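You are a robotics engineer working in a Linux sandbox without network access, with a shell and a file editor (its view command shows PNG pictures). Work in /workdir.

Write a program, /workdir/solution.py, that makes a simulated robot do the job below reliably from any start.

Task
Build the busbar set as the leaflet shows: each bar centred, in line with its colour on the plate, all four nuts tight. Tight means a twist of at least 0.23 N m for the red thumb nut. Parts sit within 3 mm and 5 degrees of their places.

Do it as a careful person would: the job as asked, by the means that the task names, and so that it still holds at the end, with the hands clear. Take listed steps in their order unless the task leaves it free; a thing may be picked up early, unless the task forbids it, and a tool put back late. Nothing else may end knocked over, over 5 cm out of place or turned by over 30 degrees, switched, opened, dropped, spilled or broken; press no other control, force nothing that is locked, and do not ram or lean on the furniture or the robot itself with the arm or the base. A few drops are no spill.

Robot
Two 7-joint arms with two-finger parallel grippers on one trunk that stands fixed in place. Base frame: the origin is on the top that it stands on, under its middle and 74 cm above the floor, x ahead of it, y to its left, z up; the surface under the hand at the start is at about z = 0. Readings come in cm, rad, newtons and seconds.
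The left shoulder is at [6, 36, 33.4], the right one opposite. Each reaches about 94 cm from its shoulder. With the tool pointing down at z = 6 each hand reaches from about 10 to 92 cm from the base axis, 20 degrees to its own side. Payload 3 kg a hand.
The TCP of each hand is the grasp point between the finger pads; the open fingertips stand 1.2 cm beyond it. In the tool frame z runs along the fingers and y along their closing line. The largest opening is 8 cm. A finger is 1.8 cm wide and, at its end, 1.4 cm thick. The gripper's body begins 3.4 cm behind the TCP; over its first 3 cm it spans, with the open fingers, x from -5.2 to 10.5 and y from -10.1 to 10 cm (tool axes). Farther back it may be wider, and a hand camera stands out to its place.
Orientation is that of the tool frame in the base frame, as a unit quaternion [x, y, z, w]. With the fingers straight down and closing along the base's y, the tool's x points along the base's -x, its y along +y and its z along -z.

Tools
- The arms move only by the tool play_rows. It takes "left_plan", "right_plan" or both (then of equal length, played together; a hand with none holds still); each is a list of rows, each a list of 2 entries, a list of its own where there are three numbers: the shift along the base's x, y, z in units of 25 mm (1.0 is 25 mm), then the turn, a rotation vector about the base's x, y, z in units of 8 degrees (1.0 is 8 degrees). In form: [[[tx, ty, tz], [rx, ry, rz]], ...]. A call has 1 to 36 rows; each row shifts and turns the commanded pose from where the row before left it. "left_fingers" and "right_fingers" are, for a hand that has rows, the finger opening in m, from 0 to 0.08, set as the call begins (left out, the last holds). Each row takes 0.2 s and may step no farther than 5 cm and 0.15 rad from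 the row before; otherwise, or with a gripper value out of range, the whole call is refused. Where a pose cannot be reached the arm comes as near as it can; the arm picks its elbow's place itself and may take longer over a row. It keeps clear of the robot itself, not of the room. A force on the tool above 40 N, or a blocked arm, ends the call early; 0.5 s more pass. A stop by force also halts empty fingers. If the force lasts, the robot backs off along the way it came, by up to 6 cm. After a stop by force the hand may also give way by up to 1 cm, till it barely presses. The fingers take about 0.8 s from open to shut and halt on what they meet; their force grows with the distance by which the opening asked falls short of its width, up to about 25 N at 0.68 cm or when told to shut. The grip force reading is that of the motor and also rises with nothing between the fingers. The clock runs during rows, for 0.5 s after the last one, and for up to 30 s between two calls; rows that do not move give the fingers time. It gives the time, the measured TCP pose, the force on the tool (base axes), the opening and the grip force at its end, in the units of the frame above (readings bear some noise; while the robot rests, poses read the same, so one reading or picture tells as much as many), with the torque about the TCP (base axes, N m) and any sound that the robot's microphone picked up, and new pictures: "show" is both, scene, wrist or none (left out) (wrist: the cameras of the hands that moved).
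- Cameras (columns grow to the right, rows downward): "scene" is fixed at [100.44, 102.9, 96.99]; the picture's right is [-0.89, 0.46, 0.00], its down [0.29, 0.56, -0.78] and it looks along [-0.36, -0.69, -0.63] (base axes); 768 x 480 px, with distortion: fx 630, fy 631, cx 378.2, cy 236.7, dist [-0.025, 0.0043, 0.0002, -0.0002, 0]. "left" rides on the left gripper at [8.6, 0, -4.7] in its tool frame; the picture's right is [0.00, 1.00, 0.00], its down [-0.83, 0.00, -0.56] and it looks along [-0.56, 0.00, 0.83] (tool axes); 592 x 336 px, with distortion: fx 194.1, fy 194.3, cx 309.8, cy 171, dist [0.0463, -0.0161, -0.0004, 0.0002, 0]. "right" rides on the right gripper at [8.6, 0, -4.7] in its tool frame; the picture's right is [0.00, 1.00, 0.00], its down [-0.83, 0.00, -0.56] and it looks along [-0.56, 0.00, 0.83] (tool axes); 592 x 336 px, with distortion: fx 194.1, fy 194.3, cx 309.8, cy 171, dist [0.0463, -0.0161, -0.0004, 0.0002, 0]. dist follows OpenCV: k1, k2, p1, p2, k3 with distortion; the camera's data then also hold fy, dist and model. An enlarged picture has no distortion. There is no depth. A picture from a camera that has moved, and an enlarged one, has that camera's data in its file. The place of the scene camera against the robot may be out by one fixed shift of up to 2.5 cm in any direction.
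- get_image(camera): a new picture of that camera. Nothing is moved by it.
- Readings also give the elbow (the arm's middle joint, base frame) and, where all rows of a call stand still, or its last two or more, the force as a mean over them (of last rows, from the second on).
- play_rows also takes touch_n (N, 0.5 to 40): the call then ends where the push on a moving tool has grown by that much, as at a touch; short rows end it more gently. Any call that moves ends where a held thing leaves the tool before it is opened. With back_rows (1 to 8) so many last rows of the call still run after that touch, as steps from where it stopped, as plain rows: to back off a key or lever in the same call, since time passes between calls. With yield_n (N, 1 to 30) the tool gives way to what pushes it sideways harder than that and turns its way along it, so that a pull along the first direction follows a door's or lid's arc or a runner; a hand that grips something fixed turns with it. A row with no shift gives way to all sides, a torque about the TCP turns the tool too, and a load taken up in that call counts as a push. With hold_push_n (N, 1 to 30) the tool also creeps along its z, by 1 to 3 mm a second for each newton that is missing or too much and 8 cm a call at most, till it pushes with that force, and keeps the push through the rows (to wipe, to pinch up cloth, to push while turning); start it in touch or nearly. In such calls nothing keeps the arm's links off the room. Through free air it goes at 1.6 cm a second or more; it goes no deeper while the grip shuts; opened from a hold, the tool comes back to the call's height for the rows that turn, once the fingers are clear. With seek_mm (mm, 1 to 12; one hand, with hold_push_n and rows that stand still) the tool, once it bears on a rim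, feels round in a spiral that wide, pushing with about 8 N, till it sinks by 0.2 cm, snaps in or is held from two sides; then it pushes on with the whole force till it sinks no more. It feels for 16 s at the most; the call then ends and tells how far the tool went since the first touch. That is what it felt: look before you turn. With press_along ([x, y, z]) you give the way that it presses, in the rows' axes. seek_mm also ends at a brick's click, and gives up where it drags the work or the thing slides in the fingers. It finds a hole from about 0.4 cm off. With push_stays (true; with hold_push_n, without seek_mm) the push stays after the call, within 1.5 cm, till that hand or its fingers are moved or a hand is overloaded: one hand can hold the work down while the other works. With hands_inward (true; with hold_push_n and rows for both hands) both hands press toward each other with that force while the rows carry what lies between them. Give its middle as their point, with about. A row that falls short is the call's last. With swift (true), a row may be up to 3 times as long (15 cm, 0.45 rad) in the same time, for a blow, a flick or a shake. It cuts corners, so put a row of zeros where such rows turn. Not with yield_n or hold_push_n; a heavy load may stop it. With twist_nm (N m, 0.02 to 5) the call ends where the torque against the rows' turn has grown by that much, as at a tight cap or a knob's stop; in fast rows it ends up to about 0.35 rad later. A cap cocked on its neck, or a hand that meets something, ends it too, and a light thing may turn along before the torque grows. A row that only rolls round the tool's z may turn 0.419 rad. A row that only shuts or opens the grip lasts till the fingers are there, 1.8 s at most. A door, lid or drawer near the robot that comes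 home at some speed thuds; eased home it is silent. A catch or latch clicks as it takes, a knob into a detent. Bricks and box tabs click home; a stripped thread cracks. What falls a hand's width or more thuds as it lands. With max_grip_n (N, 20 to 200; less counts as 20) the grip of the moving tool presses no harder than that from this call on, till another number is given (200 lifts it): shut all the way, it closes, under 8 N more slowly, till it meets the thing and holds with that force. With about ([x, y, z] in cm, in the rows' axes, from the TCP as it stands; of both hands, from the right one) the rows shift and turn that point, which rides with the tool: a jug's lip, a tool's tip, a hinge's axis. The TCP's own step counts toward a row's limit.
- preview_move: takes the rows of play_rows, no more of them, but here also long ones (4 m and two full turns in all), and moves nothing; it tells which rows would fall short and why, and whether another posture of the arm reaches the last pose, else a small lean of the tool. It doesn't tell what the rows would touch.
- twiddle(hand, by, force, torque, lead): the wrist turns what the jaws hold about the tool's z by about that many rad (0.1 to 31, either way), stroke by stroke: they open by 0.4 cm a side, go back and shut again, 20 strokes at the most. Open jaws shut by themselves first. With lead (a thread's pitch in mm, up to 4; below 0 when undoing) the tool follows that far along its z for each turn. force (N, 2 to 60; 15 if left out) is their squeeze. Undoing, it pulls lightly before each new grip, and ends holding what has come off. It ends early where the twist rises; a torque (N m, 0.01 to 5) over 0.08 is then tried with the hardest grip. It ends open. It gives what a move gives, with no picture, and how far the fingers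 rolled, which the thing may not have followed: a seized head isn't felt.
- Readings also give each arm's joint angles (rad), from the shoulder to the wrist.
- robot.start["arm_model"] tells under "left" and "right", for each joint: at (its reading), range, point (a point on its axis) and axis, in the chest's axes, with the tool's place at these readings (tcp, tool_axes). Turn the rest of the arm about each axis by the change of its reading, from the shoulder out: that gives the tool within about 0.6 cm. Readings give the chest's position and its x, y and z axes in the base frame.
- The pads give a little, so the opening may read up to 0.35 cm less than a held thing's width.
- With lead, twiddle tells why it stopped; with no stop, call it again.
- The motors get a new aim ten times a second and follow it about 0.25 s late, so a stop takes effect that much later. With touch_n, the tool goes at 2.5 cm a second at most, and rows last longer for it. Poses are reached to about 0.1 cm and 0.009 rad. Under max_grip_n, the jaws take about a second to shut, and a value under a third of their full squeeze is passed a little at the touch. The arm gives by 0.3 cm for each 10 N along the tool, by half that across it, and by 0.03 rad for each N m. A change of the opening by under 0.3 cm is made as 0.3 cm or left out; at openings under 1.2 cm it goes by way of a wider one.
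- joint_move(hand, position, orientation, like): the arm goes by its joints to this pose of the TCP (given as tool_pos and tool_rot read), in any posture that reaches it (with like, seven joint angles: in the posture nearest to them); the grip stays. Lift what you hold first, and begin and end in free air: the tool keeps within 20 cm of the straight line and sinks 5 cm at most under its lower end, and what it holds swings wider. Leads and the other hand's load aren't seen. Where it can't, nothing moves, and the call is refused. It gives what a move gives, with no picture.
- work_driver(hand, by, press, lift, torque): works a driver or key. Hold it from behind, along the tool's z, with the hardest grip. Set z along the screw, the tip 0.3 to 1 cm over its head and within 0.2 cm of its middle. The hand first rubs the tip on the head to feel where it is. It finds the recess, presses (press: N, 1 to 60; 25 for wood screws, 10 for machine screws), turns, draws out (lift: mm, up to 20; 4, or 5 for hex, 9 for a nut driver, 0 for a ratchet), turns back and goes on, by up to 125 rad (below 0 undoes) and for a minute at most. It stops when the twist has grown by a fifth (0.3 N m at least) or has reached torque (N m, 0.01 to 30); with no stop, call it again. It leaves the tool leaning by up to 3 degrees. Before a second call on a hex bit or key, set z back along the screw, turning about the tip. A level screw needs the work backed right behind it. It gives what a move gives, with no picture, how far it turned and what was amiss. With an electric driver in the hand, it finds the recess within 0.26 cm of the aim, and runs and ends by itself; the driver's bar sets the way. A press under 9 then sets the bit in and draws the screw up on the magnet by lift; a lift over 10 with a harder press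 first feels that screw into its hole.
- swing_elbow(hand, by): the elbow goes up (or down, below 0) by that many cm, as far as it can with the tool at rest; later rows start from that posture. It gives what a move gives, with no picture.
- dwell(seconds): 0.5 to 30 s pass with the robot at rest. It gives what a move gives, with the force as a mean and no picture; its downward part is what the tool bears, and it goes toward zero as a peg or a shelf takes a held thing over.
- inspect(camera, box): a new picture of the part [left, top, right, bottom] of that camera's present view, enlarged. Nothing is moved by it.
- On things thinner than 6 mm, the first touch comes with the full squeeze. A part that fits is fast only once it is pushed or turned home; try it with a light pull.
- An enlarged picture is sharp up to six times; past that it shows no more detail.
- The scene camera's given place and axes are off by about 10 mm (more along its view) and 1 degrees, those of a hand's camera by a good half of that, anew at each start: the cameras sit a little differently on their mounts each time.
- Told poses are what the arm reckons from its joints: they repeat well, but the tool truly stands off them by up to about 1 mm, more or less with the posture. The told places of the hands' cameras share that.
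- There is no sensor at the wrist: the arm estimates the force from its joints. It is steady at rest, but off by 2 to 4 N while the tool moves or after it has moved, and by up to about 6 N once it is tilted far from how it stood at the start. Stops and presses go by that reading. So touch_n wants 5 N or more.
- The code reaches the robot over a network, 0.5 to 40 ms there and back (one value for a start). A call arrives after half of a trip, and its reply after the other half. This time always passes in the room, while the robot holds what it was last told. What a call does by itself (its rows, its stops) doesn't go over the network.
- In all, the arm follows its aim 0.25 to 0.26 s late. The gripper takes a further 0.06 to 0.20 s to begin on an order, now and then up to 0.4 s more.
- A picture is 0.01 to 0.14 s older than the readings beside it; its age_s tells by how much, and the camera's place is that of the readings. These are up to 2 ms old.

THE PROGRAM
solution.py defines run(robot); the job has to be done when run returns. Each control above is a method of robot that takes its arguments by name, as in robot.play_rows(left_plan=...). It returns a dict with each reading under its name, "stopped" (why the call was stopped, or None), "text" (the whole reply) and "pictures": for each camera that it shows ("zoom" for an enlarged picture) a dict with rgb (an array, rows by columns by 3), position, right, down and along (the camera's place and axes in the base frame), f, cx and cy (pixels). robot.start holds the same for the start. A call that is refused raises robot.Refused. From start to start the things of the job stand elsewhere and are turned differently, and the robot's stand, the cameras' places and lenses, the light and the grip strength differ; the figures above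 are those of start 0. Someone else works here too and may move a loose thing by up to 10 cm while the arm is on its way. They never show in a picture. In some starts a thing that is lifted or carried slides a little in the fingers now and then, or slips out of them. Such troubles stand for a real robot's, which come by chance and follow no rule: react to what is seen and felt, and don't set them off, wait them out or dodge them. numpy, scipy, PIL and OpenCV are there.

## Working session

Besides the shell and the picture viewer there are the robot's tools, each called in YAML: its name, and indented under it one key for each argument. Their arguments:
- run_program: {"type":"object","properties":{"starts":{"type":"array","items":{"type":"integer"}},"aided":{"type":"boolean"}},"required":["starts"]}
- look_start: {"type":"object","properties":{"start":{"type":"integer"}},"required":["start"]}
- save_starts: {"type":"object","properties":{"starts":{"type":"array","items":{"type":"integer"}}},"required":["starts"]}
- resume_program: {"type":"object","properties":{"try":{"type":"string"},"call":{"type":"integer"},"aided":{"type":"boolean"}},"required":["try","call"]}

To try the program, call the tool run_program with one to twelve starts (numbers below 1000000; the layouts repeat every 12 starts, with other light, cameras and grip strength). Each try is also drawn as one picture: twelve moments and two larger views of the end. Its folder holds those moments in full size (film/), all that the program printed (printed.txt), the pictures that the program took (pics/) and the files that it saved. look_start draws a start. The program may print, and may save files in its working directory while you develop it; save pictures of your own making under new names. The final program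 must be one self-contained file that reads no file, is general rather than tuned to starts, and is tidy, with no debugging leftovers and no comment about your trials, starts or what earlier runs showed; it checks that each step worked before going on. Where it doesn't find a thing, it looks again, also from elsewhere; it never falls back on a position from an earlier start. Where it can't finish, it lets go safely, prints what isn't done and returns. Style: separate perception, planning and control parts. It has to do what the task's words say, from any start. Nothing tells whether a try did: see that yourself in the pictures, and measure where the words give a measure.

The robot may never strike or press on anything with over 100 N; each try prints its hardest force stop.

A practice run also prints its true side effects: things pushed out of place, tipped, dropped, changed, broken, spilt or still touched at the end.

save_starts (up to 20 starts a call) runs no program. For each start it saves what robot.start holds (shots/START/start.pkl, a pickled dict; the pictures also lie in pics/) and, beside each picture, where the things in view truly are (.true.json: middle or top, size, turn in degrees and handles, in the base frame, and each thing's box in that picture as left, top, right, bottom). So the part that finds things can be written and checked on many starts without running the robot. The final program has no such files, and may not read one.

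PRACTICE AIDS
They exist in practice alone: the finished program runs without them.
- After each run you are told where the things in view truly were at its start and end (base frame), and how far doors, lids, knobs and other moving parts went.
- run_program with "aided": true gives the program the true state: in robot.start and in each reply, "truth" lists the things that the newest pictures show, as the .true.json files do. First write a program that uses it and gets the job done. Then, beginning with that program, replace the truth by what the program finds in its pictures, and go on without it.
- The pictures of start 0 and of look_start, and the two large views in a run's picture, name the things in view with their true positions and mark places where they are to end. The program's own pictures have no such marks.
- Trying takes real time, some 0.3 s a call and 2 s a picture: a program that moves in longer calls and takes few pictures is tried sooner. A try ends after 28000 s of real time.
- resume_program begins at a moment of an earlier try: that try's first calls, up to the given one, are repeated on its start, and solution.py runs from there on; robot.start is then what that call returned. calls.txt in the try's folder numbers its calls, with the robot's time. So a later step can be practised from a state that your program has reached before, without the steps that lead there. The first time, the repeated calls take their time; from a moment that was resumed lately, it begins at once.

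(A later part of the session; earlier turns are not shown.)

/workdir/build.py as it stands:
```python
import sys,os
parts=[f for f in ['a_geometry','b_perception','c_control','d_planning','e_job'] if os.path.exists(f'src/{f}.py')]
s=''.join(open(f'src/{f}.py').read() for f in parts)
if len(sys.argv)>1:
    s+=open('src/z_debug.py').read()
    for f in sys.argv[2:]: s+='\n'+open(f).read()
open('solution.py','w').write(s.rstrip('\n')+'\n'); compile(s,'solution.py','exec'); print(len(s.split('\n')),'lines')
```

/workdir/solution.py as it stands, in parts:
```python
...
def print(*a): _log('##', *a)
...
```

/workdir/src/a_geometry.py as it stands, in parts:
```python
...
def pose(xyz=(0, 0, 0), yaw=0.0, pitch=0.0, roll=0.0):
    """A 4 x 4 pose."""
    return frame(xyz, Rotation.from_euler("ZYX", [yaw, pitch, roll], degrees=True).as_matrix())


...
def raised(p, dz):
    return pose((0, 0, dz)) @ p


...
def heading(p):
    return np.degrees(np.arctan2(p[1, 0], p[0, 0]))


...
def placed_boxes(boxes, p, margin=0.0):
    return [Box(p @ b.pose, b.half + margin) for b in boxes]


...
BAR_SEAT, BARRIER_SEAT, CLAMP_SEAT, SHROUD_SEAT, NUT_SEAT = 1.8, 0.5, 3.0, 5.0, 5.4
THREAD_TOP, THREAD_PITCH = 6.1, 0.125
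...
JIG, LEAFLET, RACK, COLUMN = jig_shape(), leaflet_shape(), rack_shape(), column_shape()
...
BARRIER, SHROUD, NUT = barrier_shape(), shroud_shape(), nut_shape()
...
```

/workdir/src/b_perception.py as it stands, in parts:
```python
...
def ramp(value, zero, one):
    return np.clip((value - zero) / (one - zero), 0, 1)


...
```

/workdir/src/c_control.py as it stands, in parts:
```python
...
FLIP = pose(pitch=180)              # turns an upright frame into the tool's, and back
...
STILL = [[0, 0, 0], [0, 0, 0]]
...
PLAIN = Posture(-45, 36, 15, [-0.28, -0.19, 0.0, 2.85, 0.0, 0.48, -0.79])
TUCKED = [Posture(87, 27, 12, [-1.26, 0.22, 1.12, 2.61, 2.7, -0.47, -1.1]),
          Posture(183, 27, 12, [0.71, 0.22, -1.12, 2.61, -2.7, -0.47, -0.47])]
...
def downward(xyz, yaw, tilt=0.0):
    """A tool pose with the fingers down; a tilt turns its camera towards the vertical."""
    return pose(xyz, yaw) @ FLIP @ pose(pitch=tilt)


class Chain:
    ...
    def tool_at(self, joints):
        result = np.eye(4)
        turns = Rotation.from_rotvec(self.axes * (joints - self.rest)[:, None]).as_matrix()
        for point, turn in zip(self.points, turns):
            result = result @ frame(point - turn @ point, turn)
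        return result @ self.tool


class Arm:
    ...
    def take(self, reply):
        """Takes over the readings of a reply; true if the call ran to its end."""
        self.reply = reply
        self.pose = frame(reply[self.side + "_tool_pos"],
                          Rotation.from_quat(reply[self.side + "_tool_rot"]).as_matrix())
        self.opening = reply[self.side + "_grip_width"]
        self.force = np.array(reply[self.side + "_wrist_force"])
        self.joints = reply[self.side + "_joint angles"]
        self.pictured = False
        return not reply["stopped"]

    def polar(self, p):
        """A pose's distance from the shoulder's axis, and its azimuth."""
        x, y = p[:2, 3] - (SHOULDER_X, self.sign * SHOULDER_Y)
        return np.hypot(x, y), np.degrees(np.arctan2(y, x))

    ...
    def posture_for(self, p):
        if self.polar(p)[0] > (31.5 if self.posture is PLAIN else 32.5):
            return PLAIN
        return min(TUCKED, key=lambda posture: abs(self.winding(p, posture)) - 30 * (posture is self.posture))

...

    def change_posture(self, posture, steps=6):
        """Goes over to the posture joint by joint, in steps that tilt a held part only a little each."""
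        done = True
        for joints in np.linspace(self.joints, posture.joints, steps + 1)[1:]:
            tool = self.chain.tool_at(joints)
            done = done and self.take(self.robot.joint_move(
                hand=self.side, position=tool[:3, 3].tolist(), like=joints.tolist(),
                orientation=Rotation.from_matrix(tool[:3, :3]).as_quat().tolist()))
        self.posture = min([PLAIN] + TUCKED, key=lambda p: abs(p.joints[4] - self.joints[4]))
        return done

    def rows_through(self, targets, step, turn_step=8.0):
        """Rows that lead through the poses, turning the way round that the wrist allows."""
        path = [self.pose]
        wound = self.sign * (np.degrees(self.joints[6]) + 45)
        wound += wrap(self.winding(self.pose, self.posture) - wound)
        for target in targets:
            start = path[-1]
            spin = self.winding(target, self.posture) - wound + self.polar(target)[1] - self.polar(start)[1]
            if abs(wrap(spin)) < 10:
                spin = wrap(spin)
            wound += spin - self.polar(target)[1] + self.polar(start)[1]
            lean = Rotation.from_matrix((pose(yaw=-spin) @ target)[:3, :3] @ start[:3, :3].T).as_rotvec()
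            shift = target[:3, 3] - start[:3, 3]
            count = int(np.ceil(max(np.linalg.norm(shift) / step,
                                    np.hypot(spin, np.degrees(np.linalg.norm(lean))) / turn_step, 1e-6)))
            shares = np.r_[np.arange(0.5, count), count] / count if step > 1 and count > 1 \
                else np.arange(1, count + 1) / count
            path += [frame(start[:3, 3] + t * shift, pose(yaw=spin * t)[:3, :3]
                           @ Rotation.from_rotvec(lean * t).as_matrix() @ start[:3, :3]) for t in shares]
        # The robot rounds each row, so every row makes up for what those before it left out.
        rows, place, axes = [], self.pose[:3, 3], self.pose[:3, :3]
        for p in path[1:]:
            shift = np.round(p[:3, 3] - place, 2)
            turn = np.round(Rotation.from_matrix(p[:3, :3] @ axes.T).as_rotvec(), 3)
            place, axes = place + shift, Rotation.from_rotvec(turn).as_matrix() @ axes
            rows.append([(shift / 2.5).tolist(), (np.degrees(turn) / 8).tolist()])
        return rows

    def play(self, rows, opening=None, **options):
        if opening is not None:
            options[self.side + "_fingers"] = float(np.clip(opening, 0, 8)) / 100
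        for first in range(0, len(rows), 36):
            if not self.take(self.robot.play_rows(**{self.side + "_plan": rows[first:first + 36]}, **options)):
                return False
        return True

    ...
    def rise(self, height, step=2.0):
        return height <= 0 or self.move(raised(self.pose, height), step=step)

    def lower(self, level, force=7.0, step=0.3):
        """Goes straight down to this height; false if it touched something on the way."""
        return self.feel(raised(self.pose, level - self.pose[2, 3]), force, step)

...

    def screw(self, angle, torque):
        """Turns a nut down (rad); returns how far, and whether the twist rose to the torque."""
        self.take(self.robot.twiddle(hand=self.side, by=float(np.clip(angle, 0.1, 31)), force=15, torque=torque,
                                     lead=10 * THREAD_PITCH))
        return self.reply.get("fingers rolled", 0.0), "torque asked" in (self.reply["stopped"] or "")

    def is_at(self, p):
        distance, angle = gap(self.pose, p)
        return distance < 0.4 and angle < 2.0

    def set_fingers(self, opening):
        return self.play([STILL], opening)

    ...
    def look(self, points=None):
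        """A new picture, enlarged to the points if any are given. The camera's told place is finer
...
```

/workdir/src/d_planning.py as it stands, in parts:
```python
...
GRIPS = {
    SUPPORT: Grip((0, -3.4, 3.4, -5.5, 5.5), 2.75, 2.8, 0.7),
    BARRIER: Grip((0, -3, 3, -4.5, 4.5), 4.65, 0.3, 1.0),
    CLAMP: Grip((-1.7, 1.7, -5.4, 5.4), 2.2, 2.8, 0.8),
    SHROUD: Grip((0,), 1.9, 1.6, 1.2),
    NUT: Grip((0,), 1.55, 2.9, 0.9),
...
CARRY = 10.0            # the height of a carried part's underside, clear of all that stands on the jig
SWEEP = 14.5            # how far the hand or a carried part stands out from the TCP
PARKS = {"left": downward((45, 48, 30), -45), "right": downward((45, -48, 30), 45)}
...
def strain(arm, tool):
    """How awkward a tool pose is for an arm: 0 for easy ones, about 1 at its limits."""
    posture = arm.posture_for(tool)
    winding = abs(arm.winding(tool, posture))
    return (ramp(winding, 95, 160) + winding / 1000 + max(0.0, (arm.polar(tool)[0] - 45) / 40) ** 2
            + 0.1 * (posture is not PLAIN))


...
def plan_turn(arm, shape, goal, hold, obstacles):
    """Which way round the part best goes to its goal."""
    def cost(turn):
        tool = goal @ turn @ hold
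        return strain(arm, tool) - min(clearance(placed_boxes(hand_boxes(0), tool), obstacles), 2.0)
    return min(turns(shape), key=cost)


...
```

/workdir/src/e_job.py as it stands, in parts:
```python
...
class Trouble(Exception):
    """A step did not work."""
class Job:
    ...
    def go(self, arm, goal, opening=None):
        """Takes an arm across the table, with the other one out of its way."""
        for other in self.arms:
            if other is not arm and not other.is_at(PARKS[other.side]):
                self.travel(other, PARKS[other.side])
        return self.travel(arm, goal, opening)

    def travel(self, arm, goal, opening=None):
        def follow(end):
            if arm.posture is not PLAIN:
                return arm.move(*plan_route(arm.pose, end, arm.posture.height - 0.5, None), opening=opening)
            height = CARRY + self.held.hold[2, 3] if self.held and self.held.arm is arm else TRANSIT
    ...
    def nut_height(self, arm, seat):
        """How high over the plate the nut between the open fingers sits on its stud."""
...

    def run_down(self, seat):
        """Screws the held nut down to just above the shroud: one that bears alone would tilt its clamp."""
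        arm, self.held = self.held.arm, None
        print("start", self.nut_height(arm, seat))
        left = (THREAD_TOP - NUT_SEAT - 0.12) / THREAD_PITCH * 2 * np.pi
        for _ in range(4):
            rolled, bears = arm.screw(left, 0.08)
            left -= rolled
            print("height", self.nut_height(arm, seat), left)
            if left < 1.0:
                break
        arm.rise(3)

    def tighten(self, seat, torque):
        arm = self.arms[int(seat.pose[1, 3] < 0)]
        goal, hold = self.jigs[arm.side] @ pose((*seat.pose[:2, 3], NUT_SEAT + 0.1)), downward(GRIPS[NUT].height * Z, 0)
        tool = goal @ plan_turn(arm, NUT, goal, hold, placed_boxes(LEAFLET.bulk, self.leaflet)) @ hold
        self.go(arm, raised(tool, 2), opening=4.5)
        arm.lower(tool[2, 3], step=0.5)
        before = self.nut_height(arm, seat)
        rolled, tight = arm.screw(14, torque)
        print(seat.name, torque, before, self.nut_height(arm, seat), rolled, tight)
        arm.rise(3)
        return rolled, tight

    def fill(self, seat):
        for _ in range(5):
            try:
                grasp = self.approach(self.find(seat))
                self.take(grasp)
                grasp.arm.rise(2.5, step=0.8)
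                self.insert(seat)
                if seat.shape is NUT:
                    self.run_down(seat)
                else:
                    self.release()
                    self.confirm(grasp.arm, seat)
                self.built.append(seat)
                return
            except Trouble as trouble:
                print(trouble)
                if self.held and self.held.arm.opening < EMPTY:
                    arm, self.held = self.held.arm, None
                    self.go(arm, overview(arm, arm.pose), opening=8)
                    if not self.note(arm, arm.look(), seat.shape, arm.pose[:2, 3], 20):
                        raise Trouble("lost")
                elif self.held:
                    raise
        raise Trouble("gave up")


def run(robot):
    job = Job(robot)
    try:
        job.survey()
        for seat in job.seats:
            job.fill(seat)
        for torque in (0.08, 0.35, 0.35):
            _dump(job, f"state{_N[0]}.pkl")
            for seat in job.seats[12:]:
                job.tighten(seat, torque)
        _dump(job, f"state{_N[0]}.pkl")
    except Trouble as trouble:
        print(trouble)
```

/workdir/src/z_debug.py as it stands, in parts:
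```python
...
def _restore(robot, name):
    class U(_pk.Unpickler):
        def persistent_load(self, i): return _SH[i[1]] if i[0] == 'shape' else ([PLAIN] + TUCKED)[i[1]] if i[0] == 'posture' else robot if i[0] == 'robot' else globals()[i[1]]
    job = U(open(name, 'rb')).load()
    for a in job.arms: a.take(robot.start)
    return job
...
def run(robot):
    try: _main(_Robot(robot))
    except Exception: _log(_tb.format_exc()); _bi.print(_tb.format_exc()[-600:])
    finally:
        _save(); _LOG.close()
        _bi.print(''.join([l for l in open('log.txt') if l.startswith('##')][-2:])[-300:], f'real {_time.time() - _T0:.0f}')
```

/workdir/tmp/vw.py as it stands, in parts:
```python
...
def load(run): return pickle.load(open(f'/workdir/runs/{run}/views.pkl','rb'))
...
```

View /workdir/runs/026_start2/film.png

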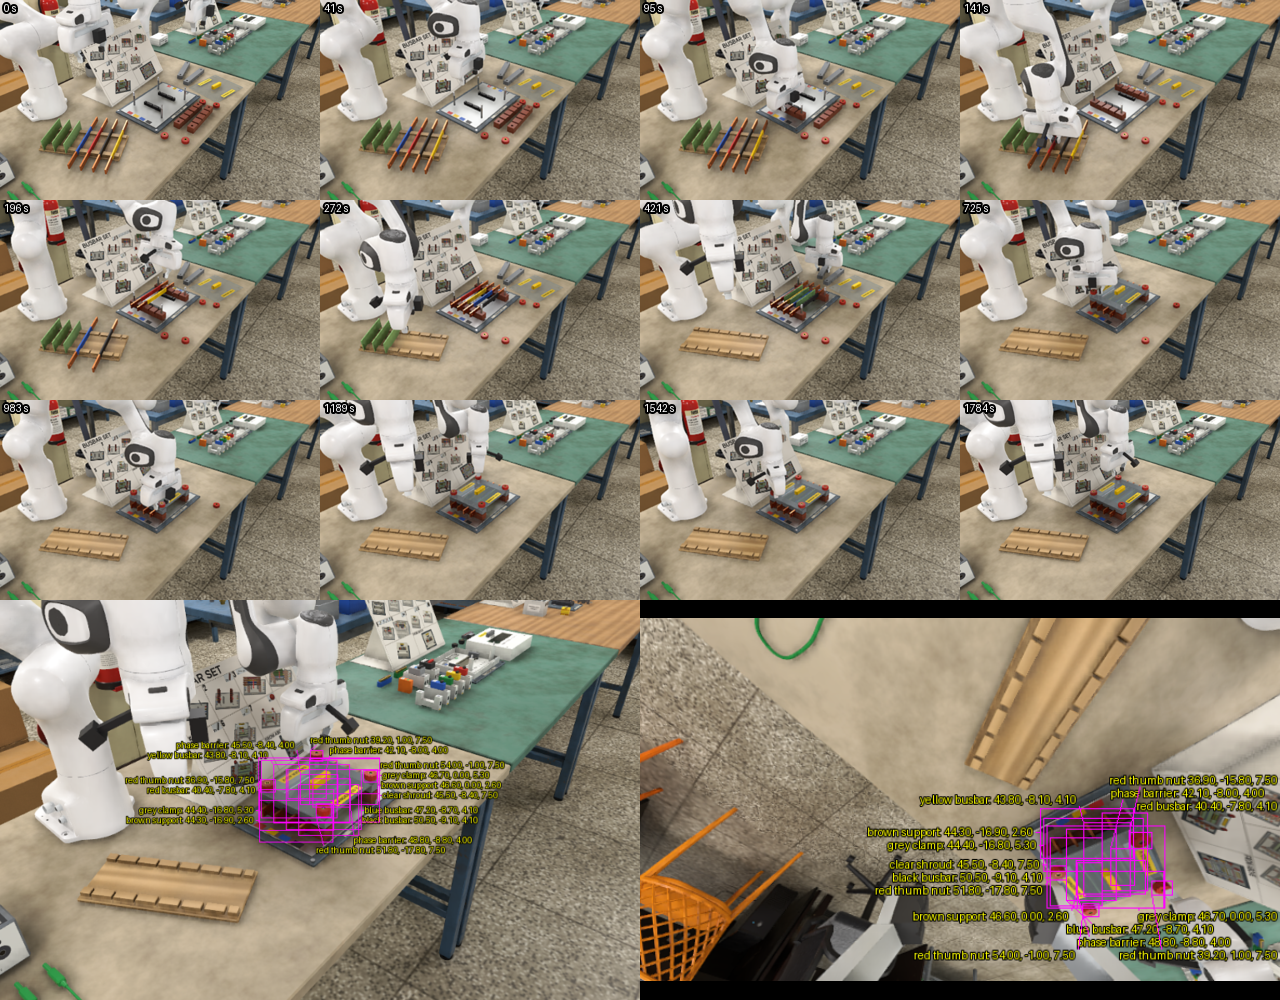

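```bash
cd /workdir && ls runs/026_start8/*.pkl | tr '\n' ' '; echo; for s in 2 10 11 8; do echo "--- $s"; grep -E " EL\[" runs/026_start$s/log.txt | wc -l; done; grep -nE " l \(.* EL\[|=====" runs/026_start2/log.txt | sed -E 's/ F\[.*M\[[^]]*\]//' | cut -c1-170 | awk 'NR<=40' | tail -28; grep -B6 -A3 "fingers met" runs/026_start2/log.txt | cut -c1-250
```

```text
runs/026_start8/state103.pkl runs/026_start8/state131.pkl runs/026_start8/state150.pkl runs/026_start8/state169.pkl runs/026_start8/state186.pkl runs/026_start8/state203.pkl runs/026_start8/state224.pkl runs/026_start8/state244.pkl runs/026_start8/state261.pkl runs/026_start8/state282.pkl runs/026_start8/state304.pkl runs/026_start8/state32.pkl runs/026_start8/state323.pkl runs/026_start8/state345.pkl runs/026_start8/state371.pkl runs/026_start8/state397.pkl runs/026_start8/state423.pkl runs/026_start8/state52.pkl runs/026_start8/state69.pkl runs/026_start8/state86.pkl runs/026_start8/views.pkl 
--- 2
70
--- 10
55
--- 11
28
--- 8
6
187:===== fill call 49 real 116 left support
241:===== fill call 69 real 147 red bar
311:===== fill call 97 real 187 yellow bar
366:===== fill call 117 real 216 blue bar
430:===== fill call 148 real 260 black bar
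482:===== fill call 168 real 290 barrier 1
556:===== fill call 201 real 336 barrier 2
639:===== fill call 239 real 391 barrier 3
713:===== fill call 272 real 437 right clamp
761:===== fill call 291 real 467 left clamp
805:===== fill call 308 real 492 shroud
855:===== fill call 327 real 517 nut 1
905:===== fill call 346 real 689 nut 2
959:===== fill call 368 real 871 nut 3
1022:===== fill call 392 real 1128 nut 4
1025:    #394 t1036.8 l (67.84,2.39,15.95|-60.36,13.95,-0.01) w7.97 [-2.07 -1.01  2.28  1.25  0.57  1.37 -0.81] EL[25.71, 13.0, 45.59]  ['stops so far: 1']
1028:    #396 t1039.7 l (67.91,2.35,7.21|-59.75,-0.01,-0.26) w4.18 [-2.06 -1.    2.39  1.49  0.78  0.96 -0.95] EL[25.21, 12.3, 45.18]  ['stops so far: 1']
1032:    #398 t1040.7 l (67.99,2.26,7.22|-59.75,-0.01,-0.26) w4.18 [-2.07 -1.01  2.39  1.49  0.78  0.96 -0.95] EL[25.21, 12.3, 45.18]  ['stops so far: 1']
1033:    #399 t1043.8 l (67.90,2.31,1.58|-59.75,-0.01,-0.26) w4.18 [-2.11 -1.1   2.46  1.45  0.81  0.89 -0.95] EL[26.49, 12.09, 42.12]  ['stops so far: 1']
1034:    #400 t1045.2 l (67.90,2.31,1.58|-59.75,-0.01,-0.26) w2.88 [-2.11 -1.1   2.46  1.45  0.81  0.89 -0.95] EL[26.49, 12.09, 42.12]  ['stops so far: 1']
1036:    #401 t1046.7 l (67.97,2.32,4.03|-59.75,-0.01,-0.26) w2.88 [-2.09 -1.06  2.43  1.47  0.8   0.92 -0.95] EL[25.9, 12.18, 43.5]  ['stops so far: 1']
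1081:    #417 t1252.4 l (53.99,-1.13,8.19|-59.08,-0.04,0.16) w4.55 [-1.5  -1.    2.06  1.92  1.1   0.98 -1.01] EL[11.31, 6.89, 47.2] STOP the twist at the wrist rose to t
1124:    #441 t1433.0 l (54.06,-1.13,8.34|-68.24,-0.06,-0.09) w4.54 [-1.52 -0.97  2.09  1.92  1.07  0.96 -1.16] EL[11.79, 7.3, 47.9]  ['stops so far: 1']
1129:    #443 t1483.8 l (53.99,-1.13,8.41|-64.58,0.80,-0.23) w4.46 [-1.51 -0.99  2.07  1.91  1.07  0.99 -1.1 ] EL[11.6, 7.01, 47.42] STOP the twist at the wrist rose to t
1171:    #466 t1603.8 l (54.02,-1.11,10.38|-67.67,-0.06,-0.10) w4.46 [-1.46 -1.01  1.99  1.92  1.11  1.04 -1.17] EL[10.41, 6.8, 47.4]  ['stops so far: 1']
1172:    #467 t1605.5 l (54.01,-1.09,8.30|-67.67,-0.06,-0.10) w4.46 [-1.48 -1.03  2.03  1.91  1.14  1.01 -1.18] EL[10.8, 6.51, 46.5]  ['stops so far: 1']
1176:    #469 t1656.7 l (53.95,-1.15,8.42|53.75,0.46,0.10) w4.47 [-1.43 -1.16  1.93  1.9   1.26  1.13  0.9 ] EL[9.3, 5.1, 43.5] STOP the twist at the wrist rose to the to
1180:    #471 t1658.0 l (53.94,-1.14,11.40|53.75,0.46,0.10) w4.47 [-1.4  -1.12  1.88  1.91  1.22  1.16  0.91] EL[8.81, 5.61, 45.01]  ['stops so far: 1']
    view 57 right f228 noise 0.7 approach
      fit barrier (22.54,-48.62,0.78|110.32,-0.01,0.03) q1.00 c0.82 s1.00 e[0.02 0.02 0.03] d[-0.03 -0.01 -0.   -0.03  0.09  0.04]
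  > take call 212 real 348 right (22.54,-48.62,0.78|110.32,-0.01,0.03) hold[0.   0.   4.65] open1.60 room0.81
    #213 t330.1 r (22.55,-48.64,7.38|110.36,0.07,0.09) w1.57 F[0.7 1.  0.1] M[-0.12 -0.04 -0.1 ] [ 0.27  0.22 -1.19  2.87 -2.29 -0.27 -0.53] EL[17.59, -40.7, 63.59]  
    #214 t331.0 r (22.57,-48.61,7.13|110.36,0.07,0.09) w1.57 F[ 0.2  1.7 -0.1] M[-0.18  0.06 -0.15] [ 0.23  0.22 -1.16  2.88 -2.27 -0.27 -0.56] EL[17.68, -41.0, 63.5] STOP stopped in row 2 : the arm was blocked (arm near the robot's body) ['stops so 
    #215 t332.3 r (22.56,-48.63,10.10|110.36,0.07,0.09) w1.57 F[0.6 1.1 0.7] M[-0.06  0.08 -0.03] [ 0.69  0.21 -1.55  2.84 -2.52 -0.36 -0.24] EL[16.5, -37.98, 64.28]  ['stops so far: 1']
## the fingers met something on their way to the barrier
  > approach call 215 real 351 right (22.56,-48.62,0.79|110.28,-0.11,0.06) hold[0.   0.   4.65] open1.60 room0.81
    #216 t333.6 r (22.56,-48.59,12.04|110.36,0.09,-0.07) w8.00 F[ 1.   1.3 -0.7] M[-0.13 -0.03 -0.16] [ 0.99  0.24 -1.84  2.83 -2.57 -0.43 -0.16] EL[15.5, -35.9, 64.6]  ['stops so far: 1']
    view 58 right f185 noise 0.8 approach
```

```bash
cd /workdir && head -3 runs/026_start2/calls.txt | cut -c1-300; python3 - <<'E'
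import pickle,re
# joints at each saved state
import sys
src=open('solution.py').read().split('# ---------------- debug layer')[0]
G={'__name__':'x'}; exec(src,G)
import glob
SH={s.name:s for s in [G['JIG'],G['LEAFLET'],G['RACK'],G['COLUMN'],*G['GRIPS']]}
class U(pickle.Unpickler):
    def persistent_load(self,i): return SH[i[1]] if i[0]=='shape' else ([G['PLAIN']]+G['TUCKED'])[i[1]] if i[0]=='posture' else None if i[0]=='robot' else G[i[1]]
for s in (2,8):
    print('start',s)
    for f in sorted(glob.glob(f'runs/026_start{s}/state*.pkl'),key=lambda x:int(re.findall(r'(\d+)\.pkl',x)[0]))[::2]:
        j=U(open(f,'rb')).load(); print(f[-12:], [[round(v,1) for v in a.joints[:6]] for a in j.arms])
E
```

```text
1 2.1 s play_rows
2 3.6 s play_rows
3 3.7 s inspect
start 2
/state32.pkl [[0.1, -0.4, -0.4, 2.6, -0.2, 1.0], [0.0, -0.2, -0.3, 2.6, -0.2, 1.1]]
/state69.pkl [[0.1, -0.4, -0.4, 2.6, -0.2, 1.0], [0.4, 0.2, 0.4, 2.3, -0.6, 0.5]]
state117.pkl [[0.1, -0.4, -0.4, 2.6, -0.2, 1.0], [0.8, 0.1, -0.2, 2.4, -0.2, 0.8]]
state168.pkl [[0.1, -0.4, -0.4, 2.6, -0.2, 1.0], [0.6, 0.2, 0.0, 2.2, -0.2, 0.9]]
state239.pkl [[0.1, -0.4, -0.4, 2.6, -0.2, 1.0], [0.3, 0.2, 0.4, 2.3, -0.3, 0.9]]
state291.pkl [[0.8, 0.4, 0.2, 2.0, -0.5, 0.6], [-0.2, -0.4, -0.1, 2.6, -0.1, 1.0]]
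state327.pkl [[1.0, 0.4, -0.1, 1.9, -0.2, 1.0], [-0.2, -0.4, -0.1, 2.6, -0.1, 1.0]]
state368.pkl [[-1.2, -0.6, 0.8, 2.5, 0.5, 1.1], [0.4, -0.0, 0.2, 2.8, 0.0, 0.3]]
state413.pkl [[-1.2, -0.5, 2.1, 2.4, 0.8, 0.6], [0.3, -0.5, -0.6, 2.6, -0.3, 1.0]]
state465.pkl [[-1.1, -0.6, 2.0, 2.4, 0.9, 0.7], [0.4, -0.5, -0.6, 2.6, -0.3, 1.0]]
start 8
/state32.pkl [[0.1, -0.4, -0.4, 2.6, -0.2, 1.0], [-0.1, -0.2, -0.1, 2.6, -0.1, 1.1]]
/state69.pkl [[0.1, -0.4, -0.4, 2.6, -0.2, 1.0], [0.2, 0.3, 0.6, 2.3, -0.7, 0.6]]
state103.pkl [[0.1, -0.4, -0.4, 2.6, -0.2, 1.0], [0.2, 0.2, 0.5, 2.3, -0.3, 0.9]]
state150.pkl [[0.1, -0.4, -0.4, 2.6, -0.2, 1.0], [0.3, 0.3, 0.3, 2.1, -0.4, 0.9]]
state186.pkl [[0.1, -0.4, -0.4, 2.6, -0.2, 1.0], [0.8, 0.2, -0.1, 2.3, -0.2, 0.9]]
state224.pkl [[1.0, 0.5, -0.1, 1.8, 0.2, 1.0], [0.5, -0.5, -0.8, 2.5, -0.4, 1.0]]
state261.pkl [[1.1, 0.4, -0.2, 2.0, -0.1, 0.9], [0.5, -0.5, -0.8, 2.5, -0.4, 1.0]]
state304.pkl [[-1.3, -0.6, 0.9, 2.5, 0.5, 1.1], [0.4, -0.0, 0.2, 2.8, -0.0, 0.3]]
state345.pkl [[-1.3, -0.3, 2.2, 2.5, 0.6, 0.5], [0.3, -0.5, -0.6, 2.6, -0.3, 1.0]]
state397.pkl [[-1.0, -0.7, 1.9, 2.4, 1.0, 0.8], [0.7, -0.7, -0.9, 2.5, -0.6, 1.1]]
```

```bash
cd /workdir && for s in 2 10; do echo "-- $s"; grep -E " r \(.* EL\[|=====.*barrier" runs/026_start$s/log.txt | sed -E 's/ F\[.*M\[[^]]*\]//; s/\[.stops.*//' | awk '{print}' | grep -E "=====|\(2[0-9]\.|\(3[0-1]\." | cut -c1-150 | awk '!/,1[12]\.[0-9]+\|/' ; done
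```

```text
-- 2
===== fill call 168 real 290 barrier 1
    #178 t284.3 r (30.37,-45.62,7.36|-69.64,0.12,-0.22) w1.59 [-1.17  0.35  1.01  2.69  2.28 -0.39 -1.29] EL[18.2, -46.9, 61.61]  
    #180 t285.3 r (30.53,-45.68,7.36|-69.64,0.03,-0.16) w1.59 [-1.16  0.35  1.    2.69  2.28 -0.39 -1.29] EL[18.3, -47.01, 61.61]  
    #181 t286.8 r (30.51,-45.66,5.42|-69.73,-0.38,-0.15) w1.59 [-0.98  0.36  0.84  2.72  2.15 -0.33 -1.12] EL[20.09, -46.02, 61.09]  
    #182 t287.7 r (30.49,-45.66,5.42|-69.73,-0.38,-0.15) w0.20 [-0.98  0.36  0.84  2.72  2.15 -0.33 -1.12] EL[20.09, -46.02, 61.09]  
    #183 t289.2 r (30.46,-45.66,7.93|-69.80,-0.32,-0.06) w0.20 [-1.2   0.33  1.04  2.69  2.3  -0.4  -1.31] EL[17.8, -46.69, 61.9]  
===== fill call 201 real 336 barrier 2
    #211 t329.1 r (22.57,-48.66,7.38|110.36,-0.44,0.17) w1.57 [ 0.27  0.23 -1.19  2.87 -2.29 -0.29 -0.53] EL[18.0, -40.61, 63.41]  
    #213 t330.1 r (22.55,-48.64,7.38|110.36,0.07,0.09) w1.57 [ 0.27  0.22 -1.19  2.87 -2.29 -0.27 -0.53] EL[17.59, -40.7, 63.59]  
    #214 t331.0 r (22.57,-48.61,7.13|110.36,0.07,0.09) w1.57 [ 0.23  0.22 -1.16  2.88 -2.27 -0.27 -0.56] EL[17.68, -41.0, 63.5] STOP stopped in row 2 
    #215 t332.3 r (22.56,-48.63,10.10|110.36,0.07,0.09) w1.57 [ 0.69  0.21 -1.55  2.84 -2.52 -0.36 -0.24] EL[16.5, -37.98, 64.28]  
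    #218 t335.4 r (22.52,-48.65,7.41|110.36,-0.35,0.10) w1.61 [ 0.24  0.22 -1.16  2.86 -2.33 -0.28 -0.48] EL[17.71, -40.91, 63.51]  
    #220 t336.4 r (22.64,-48.65,7.42|110.36,0.25,-0.04) w1.61 [ 0.25  0.21 -1.16  2.86 -2.33 -0.27 -0.48] EL[17.48, -40.89, 63.6]  
    #221 t337.9 r (22.63,-48.61,5.46|110.36,0.16,0.03) w1.61 [-0.13  0.2  -0.84  2.91 -2.1  -0.17 -0.78] EL[16.91, -43.6, 63.2]  
    #222 t338.8 r (22.63,-48.61,5.47|110.36,0.16,0.03) w0.20 [-0.13  0.2  -0.84  2.91 -2.1  -0.17 -0.78] EL[16.91, -43.6, 63.2]  
    #223 t340.3 r (22.63,-48.64,7.93|110.36,0.25,-0.04) w0.20 [ 0.34  0.21 -1.24  2.86 -2.38 -0.29 -0.42] EL[17.39, -40.31, 63.73]  
===== fill call 239 real 391 barrier 3
    #249 t379.2 r (26.49,-47.22,7.50|110.36,0.16,0.03) w1.61 [ 0.36  0.28 -1.1   2.79 -2.28 -0.33 -0.34] EL[20.1, -38.49, 62.78]  
    #251 t380.2 r (26.55,-47.15,7.49|110.36,0.16,0.03) w1.61 [ 0.37  0.28 -1.1   2.79 -2.28 -0.33 -0.34] EL[20.1, -38.49, 62.78]  
    #252 t381.9 r (26.55,-47.16,5.41|110.36,0.16,0.03) w1.61 [ 0.1   0.29 -0.87  2.82 -2.1  -0.25 -0.56] EL[20.6, -40.9, 62.2]  
    #253 t382.8 r (26.55,-47.17,5.41|110.36,-0.35,0.10) w0.20 [ 0.11  0.3  -0.88  2.81 -2.11 -0.27 -0.55] EL[20.89, -40.79, 62.1]  
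    #254 t384.4 r (26.52,-47.18,7.92|110.36,-0.35,0.10) w0.20 [ 0.41  0.28 -1.14  2.78 -2.31 -0.36 -0.3 ] EL[20.1, -38.09, 62.78]  
-- 10
===== fill call 157 real 275 barrier 1
===== fill call 188 real 320 barrier 2
    #198 t311.5 r (30.36,-33.19,7.48|-114.34,0.38,-0.16) w1.60 [-0.66  0.28  0.98  2.73  2.39 -0.33 -0.12] EL[20.61, -38.7, 62.5]  
    #200 t312.6 r (30.36,-33.19,7.48|-114.75,-0.07,-0.32) w1.60 [-0.65  0.29  0.97  2.73  2.39 -0.34 -0.11] EL[20.81, -38.69, 62.39]  
    #201 t314.3 r (30.36,-33.23,5.46|-114.75,-0.07,-0.32) w1.60 [-0.44  0.31  0.79  2.75  2.24 -0.28  0.06] EL[22.21, -37.21, 61.71]  
    #202 t315.2 r (30.36,-33.23,5.46|-114.75,-0.07,-0.32) w0.22 [-0.44  0.31  0.79  2.75  2.24 -0.28  0.07] EL[22.21, -37.21, 61.71]  
    #203 t316.7 r (30.35,-33.22,7.95|-114.75,0.03,-0.25) w0.22 [-0.7   0.28  1.01  2.72  2.42 -0.36 -0.15] EL[20.41, -39.0, 62.61]  
===== fill call 221 real 366 barrier 3
    #231 t354.6 r (27.17,-30.01,7.54|-114.65,0.03,0.16) w1.57 [-0.58  0.23  1.1   2.82  2.35 -0.29  0.14] EL[19.08, -35.8, 63.3]  
    #233 t355.7 r (27.17,-30.02,7.55|-114.59,0.07,0.32) w1.57 [-0.58  0.23  1.1   2.83  2.35 -0.29  0.14] EL[19.09, -35.69, 63.3]  
    #234 t357.4 r (27.20,-30.04,5.51|-114.65,0.22,-0.13) w1.57 [-0.29  0.25  0.85  2.85  2.16 -0.22  0.37] EL[20.18, -33.81, 62.71]  
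    #235 t358.3 r (27.20,-30.04,5.51|-114.65,0.22,-0.13) w0.22 [-0.29  0.25  0.85  2.85  2.16 -0.22  0.37] EL[20.18, -33.81, 62.71]  
    #236 t359.8 r (27.17,-30.04,7.93|-114.65,0.22,-0.13) w0.22 [-0.66  0.24  1.16  2.81  2.39 -0.31  0.08] EL[19.0, -36.51, 63.42]  
```

```bash
cd /workdir && cat > exp.py <<'E'
def _main(robot):
    job=_restore(robot,'/workdir/runs/026_start8/state371.pkl')
    def nutyaw(arm):
        t=arm.reply.get('truth')
        if isinstance(t, dict): t = t.get('things') or [x for v in t.values() for x in (v['things'] if isinstance(v, dict) else v)]
        c=[x for x in t if 'nut' in x['name']]
        x=min(c,key=lambda x:np.linalg.norm(np.array(x['centre'][:2])-arm.pose[:2,3])); return x['yaw']
    def rec(arm): return f"{heading(arm.pose@FLIP):.0f}:{arm.reply[arm.side+'_wrist_torque'][2]:+.2f}/{nutyaw(arm):.0f}"+('!' if arm.reply['stopped'] else '')
    def roll(arm,deg,n=1,**k): arm.play([[[0,0,0],[0,0,-deg/8/n]]]*n+[STILL]*2,**k); return rec(arm)
    for seat in (job.seats[14],job.seats[13]):
        arm=job.arms[1]
        goal, hold = job.jigs[arm.side] @ pose((*seat.pose[:2, 3], NUT_SEAT)), downward(GRIPS[NUT].height * Z, 0)
        tool = goal @ plan_turn(arm, NUT, goal, hold, placed_boxes(LEAFLET.bulk, job.leaflet)) @ hold
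        job.go(arm, raised(tool, 2), opening=4.5); arm.lower(tool[2, 3], step=0.5); arm.look()
        print('free',rec(arm),*[roll(arm,10) for _ in range(4)],'back',*[roll(arm,-20,3) for _ in range(4)])
        for k in range(3):
            arm.set_fingers(0); arm.play([STILL]*3)
            print('grip',arm.opening,arm.reply[arm.side+'_finger_force'],rec(arm),*[roll(arm,8,2) for _ in range(10)],arm.opening)
            arm.set_fingers(4.5); arm.play([STILL]*3); print(' open',rec(arm),roll(arm,-80,8))
        if seat is job.seats[14]:
            roll(arm,60,8); arm.set_fingers(0); arm.play([STILL]*3)
            print('undo',rec(arm),*[roll(arm,-4,1) for _ in range(12)])
            arm.set_fingers(4.5); arm.play([STILL]*3); print(' open',rec(arm))
        arm.rise(3)
    print('end')
    print('end')
E
python3 build.py debug exp.py
```

```text
1477 lines
```

resume_program:
  try: "026_start8"
  call: 371
  aided: true

```text
start 8: the program ran to its end; ended at 1519 s after 132 calls; force stops 0; side effects: none; picture: runs/027_start8/film.png
truly, at the start (base frame, cm): brown support middle [65.1, -8.8, 1.3], turned 176.0 degrees; grey clamp middle [47.6, 29.2, 1.0], turned 164.0 degrees; brown support middle [60.2, -7.1, 1.3], turned 174.0 degrees; grey clamp middle [39.7, 27.5, 1.0], turned 168.0 degrees; red busbar middle [55.3, -43.1, 1.8], turned 89.0 degrees; yellow busbar middle [63.7, -43.3, 1.8], turned 89.0 degrees; blue busbar middle [51.1, -43.0, 1.8], turned 89.0 degrees; black busbar middle [59.5, -43.2, 1.8], turned 89.0 degrees; phase barrier middle [46.9, -42.9, 3.1], turned 89.0 degrees; phase barrier middle [42.7, -42.8, 3.1], turned 89.0 degrees; phase barrier middle [38.5, -42.7, 3.1], turned 89.0 degrees; clear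 shroud middle [61.9, 23.3, 1.2], turned 85.0 degrees; red thumb nut middle [63.6, -24.5, 0.8], turned 109.0 degrees; red thumb nut middle [59.0, -20.7, 0.8], turned 85.0 degrees; red thumb nut middle [67.1, 5.1, 0.8], turned 64.0 degrees; red thumb nut middle [61.0, 5.4, 0.8], turned 84.0 degrees
truly, at the end (base frame, cm): brown support middle [46.1, 2.8, 2.6], turned -95.0 degrees; grey clamp middle [46.1, 2.8, 5.3], turned -95.0 degrees; brown support middle [44.7, -14.3, 2.6], turned 85.0 degrees; grey clamp middle [44.6, -14.2, 5.3], turned -95.0 degrees; red busbar middle [40.3, -5.2, 4.1], turned 85.0 degrees; yellow busbar middle [43.7, -5.5, 4.1], turned 85.0 degrees; blue busbar middle [47.1, -5.9, 4.1], turned 85.0 degrees; black busbar middle [50.4, -6.0, 4.1], turned 85.0 degrees; phase barrier middle [41.9, -5.4, 4.0], turned 86.0 degrees; phase barrier middle [48.7, -6.1, 4.0], turned 85.0 degrees; phase barrier middle [45.4, -5.8, 4.0], turned 85.0 degrees; clear shroud middle [45.4, -5.7, 7.5], turned 85.0 degrees; red thumb nut middle [52.1, -14.8, 7.4], turned -25.0 degrees; red thumb nut middle [37.2, -13.6, 7.5], turned 149.0 degrees; red thumb nut middle [38.6, 3.4, 7.5], turned -173.0 degrees; red thumb nut middle [53.5, 2.1, 7.5], turned 124.0 degrees
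## end
## end
 real 1705
```

```bash
cd /workdir && grep '^##' runs/027_start8/log.txt; grep -iE "sound|crack" runs/027_start8/log.txt | head -3 | cut -c1-300; grep -oE "'[a-z ]+:" runs/027_start8/log.txt | sort | uniq -c
```

```text
## free 55:+0.17/69 45:+0.13/69 35:+0.03/69 25:+0.02/69 15:+0.07/69 back 35:+0.09/69 55:+0.05/69 75:+0.09/69 95:+0.10/69
## grip 2.92 41.5 95:+0.12/69 87:+0.10/61 79:+0.07/53 71:+0.14/45 63:+0.12/38 55:+0.24/30 48:+0.20/23 40:+0.16/22 32:+0.22/15 24:+0.15/8 16:+0.33/1 2.84
##  open 15:+0.04/0 95:+0.01/0
## grip 2.88 41.2 95:+0.02/0 88:+0.28/-7 80:+0.28/-14 72:+0.21/-15 63:+0.04/-15 56:+0.20/-18 48:+0.42/-25 40:+0.41/-32 32:+0.42/-39 24:+0.37/-40 16:+0.11/-41 2.88
##  open 15:-0.01/-41 95:+0.03/-41
## grip 2.84 40.4 95:+0.09/-41 88:+0.33/-43 80:+0.44/-50 72:+0.21/-51 64:+0.28/-51 56:+0.37/-51 48:+0.36/-52 40:+0.44/-53 32:+0.24/-53 23:+0.06/-53 16:+0.36/-55 2.84
##  open 15:-0.01/-55 95:+0.02/-55
## undo 36:-0.09/-55 39:-0.14/-54 43:-0.18/-53 47:-0.11/-53 51:-0.11/-52 55:-0.36/-51 59:-0.16/-49 63:-0.31/-45 67:-0.25/-41 71:-0.10/-37 75:-0.18/-33 79:-0.14/-30 83:-0.13/-25
##  open 83:+0.03/-25
## free 85:+0.14/-165 75:+0.08/-165 65:+0.08/-165 55:-0.08/-165 46:-0.04/-165 back 65:-0.01/-165 85:+0.01/-165 106:+0.06/-165 125:+0.01/-165
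## grip 2.88 40.8 125:+0.08/-165 118:+0.13/-170 110:+0.16/-177 102:+0.11/176 94:+0.24/170 86:+0.40/163 78:+0.37/161 70:+0.38/160 62:+0.23/160 54:+0.46/159 46:+0.39/158 2.88
##  open 46:+0.08/158 125:+0.08/158
## grip 2.92 41.5 125:+0.06/158 118:+0.16/158 110:+0.44/157 102:+0.36/156 94:+0.26/155 86:+0.17/155 78:+0.44/154 70:+0.23/154 62:+0.14/153 53:-0.09/153 46:+0.52/152 2.84
##  open 45:+0.03/152 125:+0.01/152
## grip 2.92 40.4 125:+0.09/152 118:+0.24/152 109:-0.09/152 102:+0.58/151 94:+0.24/151 86:+0.12/150 77:+0.18/150 70:+0.37/150 62:+0.32/149 53:+0.11/149 46:-0.05/149 2.84
##  open 46:+0.08/149 125:+0.03/149
## end
## end
```

```bash
cd /workdir
python3 - <<'E'
s=open('src/c_control.py').read()
s=s.replace('''        self.force = np.array(reply[self.side + "_wrist_force"])
''','''        self.force = np.array(reply[self.side + "_wrist_force"])
        self.torque = reply[self.side + "_wrist_torque"][2]
''')
a=s.index('    def change_posture'); b=s.index('    def rows_through')
s=s[:a]+'''    def reach(self, tool, joints):
        return self.take(self.robot.joint_move(hand=self.side, position=tool[:3, 3].tolist(), like=list(joints),
                                               orientation=Rotation.from_matrix(tool[:3, :3]).as_quat().tolist()))

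    def change_posture(self, posture, steps=6):
        """Goes over to the posture in steps, each of which tilts a held part only a little."""
        done = all(self.reach(self.chain.tool_at(joints), joints.tolist())
                   for joints in np.linspace(self.joints, posture.joints, steps + 1)[1:])
        self.posture = min([PLAIN] + TUCKED, key=lambda p: abs(p.joints[4] - self.joints[4]))
        return done

    def is_wound(self):
        """Whether the elbow has wandered from its place over the line from shoulder to hand."""
        return self.posture is PLAIN and max(abs(self.joints[2]), abs(self.joints[4])) > 0.8

    def unwind(self):
        joints = list(self.joints)
        joints[0], joints[2], joints[4] = -self.sign * float(np.radians(self.polar(self.pose)[1])), 0.0, 0.0
        return self.reach(self.pose, joints)

'''+s[b:]
a=s.index('    def screw'); b=s.index('    def is_at')
s=s[:a]+'''    def screw(self, angle):
        """Turns a free-running nut down by this angle at most; returns how far the fingers rolled."""
        self.take(self.robot.twiddle(hand=self.side, by=float(np.clip(np.radians(angle), 0.1, 31)), force=15,
                                     torque=0.08, lead=10 * THREAD_PITCH))
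        return np.degrees(self.reply.get("fingers rolled", 0.0))

    def torque_at(self, tool):
        """Goes to the pose and reads the torque about the vertical there."""
        self.play(self.rows_through([tool], 1.0) + [STILL] * 2)
        return self.torque

'''+s[b:]
open('src/c_control.py','w').write(s)

s=open('src/d_planning.py').read()
s=s.replace('''    posture = arm.posture_for(tool)
    winding = abs(arm.winding(tool, posture))
    return (ramp(winding, 95, 160) + winding / 1000 + max(0.0, (arm.polar(tool)[0] - 45) / 40) ** 2
            + 0.1 * (posture is not PLAIN))''','''    posture, radius = arm.posture_for(tool), arm.polar(tool)[0]
    winding = abs(arm.winding(tool, posture))
    return (ramp(winding, 95, 160) + winding / 1000 + max(0.0, (radius - 45) / 40) ** 2
            + max(0.0, (23 - radius) / 3) + 0.1 * (posture is not PLAIN))''')
s=s.replace('''SWEEP = 14.5 ''','''TIGHT = 0.23            # N m; the wrist's readings scatter, so a nut has to bear clearly more
SNUG, FIRM, AMPLE = 0.18, 0.30, 0.50
STROKE = 108            # how far the hand turns a nut in one grip
SWEEP = 14.5 ''')
open('src/d_planning.py','w').write(s)

s=open('src/e_job.py').read()
s=s.replace('''        for other in self.arms:
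            if other is not arm and not other.is_at(PARKS[other.side]):
                self.travel(other, PARKS[other.side])
        return self.travel(arm, goal, opening)
''','''        for other in self.arms:
            if other is not arm:
                self.park(other)
        return self.travel(arm, goal, opening)

    def park(self, arm):
        if not arm.is_at(PARKS[arm.side]) and self.travel(arm, PARKS[arm.side]):
            arm.unwind()
''')
a=s.index('    def run_down'); b=s.index('    def fill')
s=s[:a]+'''    def run_down(self, seat):
        """Screws the held nut down to just above the shroud: one that bears alone would tilt its clamp."""
        arm, self.held = self.held.arm, None
        start = self.nut_height(arm, seat)
        left = (THREAD_TOP - NUT_SEAT - 0.1) / THREAD_PITCH * 360
        for _ in range(6):
            left -= arm.screw(left)
            if left < 60:
                break
        print("run down", start, self.nut_height(arm, seat), left)
        arm.rise(3)
        if arm.is_wound():
            self.park(arm)

    def tighten(self, seat, least, most):
        """Turns a nut stroke by stroke till it bears a torque; returns the torque that it bore."""
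        arm = self.arms[int(seat.pose[1, 3] < 0)]
        goal, hold = self.jigs[arm.side] @ pose((*seat.pose[:2, 3], NUT_SEAT)), downward(GRIPS[NUT].height * Z, 0)
        middle = goal @ plan_turn(arm, NUT, goal, hold, [])
        stroke = [middle @ pose(yaw=yaw) @ hold for yaw in np.linspace(STROKE / 2, -STROKE / 2, 13)]
        self.go(arm, raised(stroke[-1], 2), opening=4.5)
        arm.lower(stroke[-1][2, 3], step=0.5)
        idle, bore = [], 0.0
        for _ in range(10):
            idle += [arm.torque_at(tool) for tool in stroke[::-3]]
            arm.set_fingers(0)
            if abs(arm.opening - GRIPS[NUT].width) > 0.3:
                raise Trouble(f"{seat.name} is not on its stud")
            torques = [0.0, 0.0]
            for tool in stroke[1:]:
                torques.append(arm.torque_at(tool) - np.mean(idle))
                bore = np.mean(sorted(torques)[-3:])
                if bore > most:
                    break
            print("   ", seat.name, np.round(torques[2:], 2), round(np.mean(idle), 2), round(bore, 2), arm.reply[arm.side + "_finger_force"])
            arm.set_fingers(4.5)
            if bore > least:
                break
        arm.rise(3)
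        return bore

'''+s[b:]
s=s.replace('''        for torque in (0.08, 0.35, 0.35):''','''        for torque in ((SNUG, SNUG), (FIRM, AMPLE), (FIRM, AMPLE)):''').replace('job.tighten(seat, torque)','job.tighten(seat, *torque)')
open('src/e_job.py','w').write(s)
s=open('src/z_debug.py').read()
s=s.replace("[-2:])[-300:]","[-1:])[-150:]")
open('src/z_debug.py','w').write(s)
E
cat > exp.py <<'E'
def _main(robot):
    job=_restore(robot,'/workdir/runs/026_start8/state371.pkl')
    for torque in ((FIRM, AMPLE), (FIRM, AMPLE)):
        for seat in job.seats[12:]: job.tighten(seat,*torque)
    for a in job.arms: job.park(a); print(a.joints)
E
python3 build.py debug exp.py
```

```text
1494 lines
```

resume_program:
  try: "026_start8"
  call: 371
  aided: true

```text
start 8: the program ran to its end; ended at 1665 s after 205 calls; force stops 0; side effects: none; picture: runs/028_start8/film.png
truly, at the start (base frame, cm): brown support middle [65.1, -8.8, 1.3], turned 176.0 degrees; grey clamp middle [47.6, 29.2, 1.0], turned 164.0 degrees; brown support middle [60.2, -7.1, 1.3], turned 174.0 degrees; grey clamp middle [39.7, 27.5, 1.0], turned 168.0 degrees; red busbar middle [55.3, -43.1, 1.8], turned 89.0 degrees; yellow busbar middle [63.7, -43.3, 1.8], turned 89.0 degrees; blue busbar middle [51.1, -43.0, 1.8], turned 89.0 degrees; black busbar middle [59.5, -43.2, 1.8], turned 89.0 degrees; phase barrier middle [46.9, -42.9, 3.1], turned 89.0 degrees; phase barrier middle [42.7, -42.8, 3.1], turned 89.0 degrees; phase barrier middle [38.5, -42.7, 3.1], turned 89.0 degrees; clear shroud middle [61.9, 23.3, 1.2], turned 85.0 degrees; red thumb nut middle [63.6, -24.5, 0.8], turned 109.0 degrees; red thumb nut middle [59.0, -20.7, 0.8], turned 85.0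 degrees; red thumb nut middle [67.1, 5.1, 0.8], turned 64.0 degrees; red thumb nut middle [61.0, 5.4, 0.8], turned 84.0 degrees
truly, at the end (base frame, cm): brown support middle [46.1, 2.8, 2.6], turned -95.0 degrees; grey clamp middle [46.0, 2.8, 5.3], turned -95.0 degrees; brown support middle [44.6, -14.3, 2.6], turned 85.0 degrees; grey clamp middle [44.6, -14.2, 5.3], turned -94.0 degrees; red busbar middle [40.2, -5.2, 4.1], turned 85.0 degrees; yellow busbar middle [43.6, -5.5, 4.1], turned 85.0 degrees; blue busbar middle [47.0, -5.9, 4.1], turned 85.0 degrees; black busbar middle [50.4, -6.0, 4.1], turned 85.0 degrees; phase barrier middle [41.9, -5.4, 4.0], turned 86.0 degrees; phase barrier middle [48.7, -6.1, 4.0], turned 85.0 degrees; phase barrier middle [45.4, -5.8, 4.0], turned 85.0 degrees; clear shroud middle [45.3, -5.6, 7.5], turned 85.0 degrees; red thumb nut middle [52.1, -14.8, 7.4], turned -80.0 degrees; red thumb nut middle [37.2, -13.6, 7.5], turned 152.0 degrees; red thumb nut middle [38.6, 3.4, 7.5], turned 146.0 degrees; red thumb nut middle [53.5, 2.1, 7.4], turned -19.0 degrees
## [-0.265, -0.387, -0.033, 2.562, -0.016, 0.967, -1.07]
 real 580
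```

```bash
cd /workdir && grep -E '^##|REFUSED|STOP' runs/028_start8/log.txt | cut -c1-200; grep -E "TRUTH red thumb|^##" runs/028_start8/log.txt | awk '/^##/{print last} {last=$0}' | sed 's/ *TRUTH red thumb nut//' | head -12 | cut -c1-60
```

```text
##     nut 1 [ 0.07 -0.04  0.12  0.07  0.24  0.31  0.12  0.24  0.3   0.17  0.28  0.35] 0.03 0.32 40.9
##     nut 2 [0.06 0.19 0.23 0.08 0.23 0.39 0.34 0.26 0.09 0.33 0.19 0.08] 0.07 0.35 41.0
##     nut 3 [-0.04 -0.11  0.   -0.03 -0.04  0.07  0.05 -0.04  0.1   0.07  0.12  0.22] 0.07 0.15 41.1
##     nut 3 [ 0.1   0.26  0.44  0.26  0.42  0.17  0.34  0.23  0.27 -0.04  0.17  0.09] 0.02 0.4 40.8
##     nut 4 [ 0.17  0.18  0.34  0.13  0.19 -0.05  0.3   0.22  0.11  0.35  0.32  0.32] 0.1 0.33 41.0
##     nut 1 [0.19 0.23 0.11 0.3  0.17 0.4  0.26 0.22 0.25 0.35 0.25 0.23] 0.03 0.35 41.4
##     nut 2 [ 0.41  0.24  0.24  0.39  0.15 -0.02  0.38  0.38  0.07  0.18  0.35  0.26] 0.08 0.39 41.1
##     nut 3 [0.24 0.31 0.35 0.26 0.15 0.48 0.29 0.42 0.34 0.57 0.41 0.23] 0.02 0.49 40.7
##     nut 4 [0.38 0.24 0.18 0.55 0.31 0.24 0.34 0.24 0.38 0.11 0.34 0.4 ] -0.0 0.45 40.9
## [-0.328, -0.389, 0.03, 2.566, 0.01, 0.963, -1.093]
## [-0.265, -0.387, -0.033, 2.562, -0.016, 0.967, -1.07]
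 (53.5, 2.1, 7.4) 19.0 0
 (37.2, -13.6, 7.5) 159.0 0
 (52.1, -14.8, 7.4) -40.0 0
 (52.1, -14.8, 7.4) -64.0 0
 (38.6, 3.4, 7.5) 154.0 0
 (53.5, 2.1, 7.4) -20.0 0
 (37.2, -13.6, 7.5) 151.0 0
 (52.1, -14.8, 7.4) -80.0 0
 (38.6, 3.4, 7.5) 146.0 0
##     nut 4 [0.38 0.24 0.18 0.55 0.31 0.24 0.34 0.24 0.38 0
## [-0.328, -0.389, 0.03, 2.566, 0.01, 0.963, -1.093]
```

```bash
cd /workdir && sed -i 's/SNUG, FIRM, AMPLE = 0.18, 0.30, 0.50/SNUG, FIRM, AMPLE = 0.20, 0.33, 0.50/' src/d_planning.py && python3 build.py debug
```

```text
1488 lines
```

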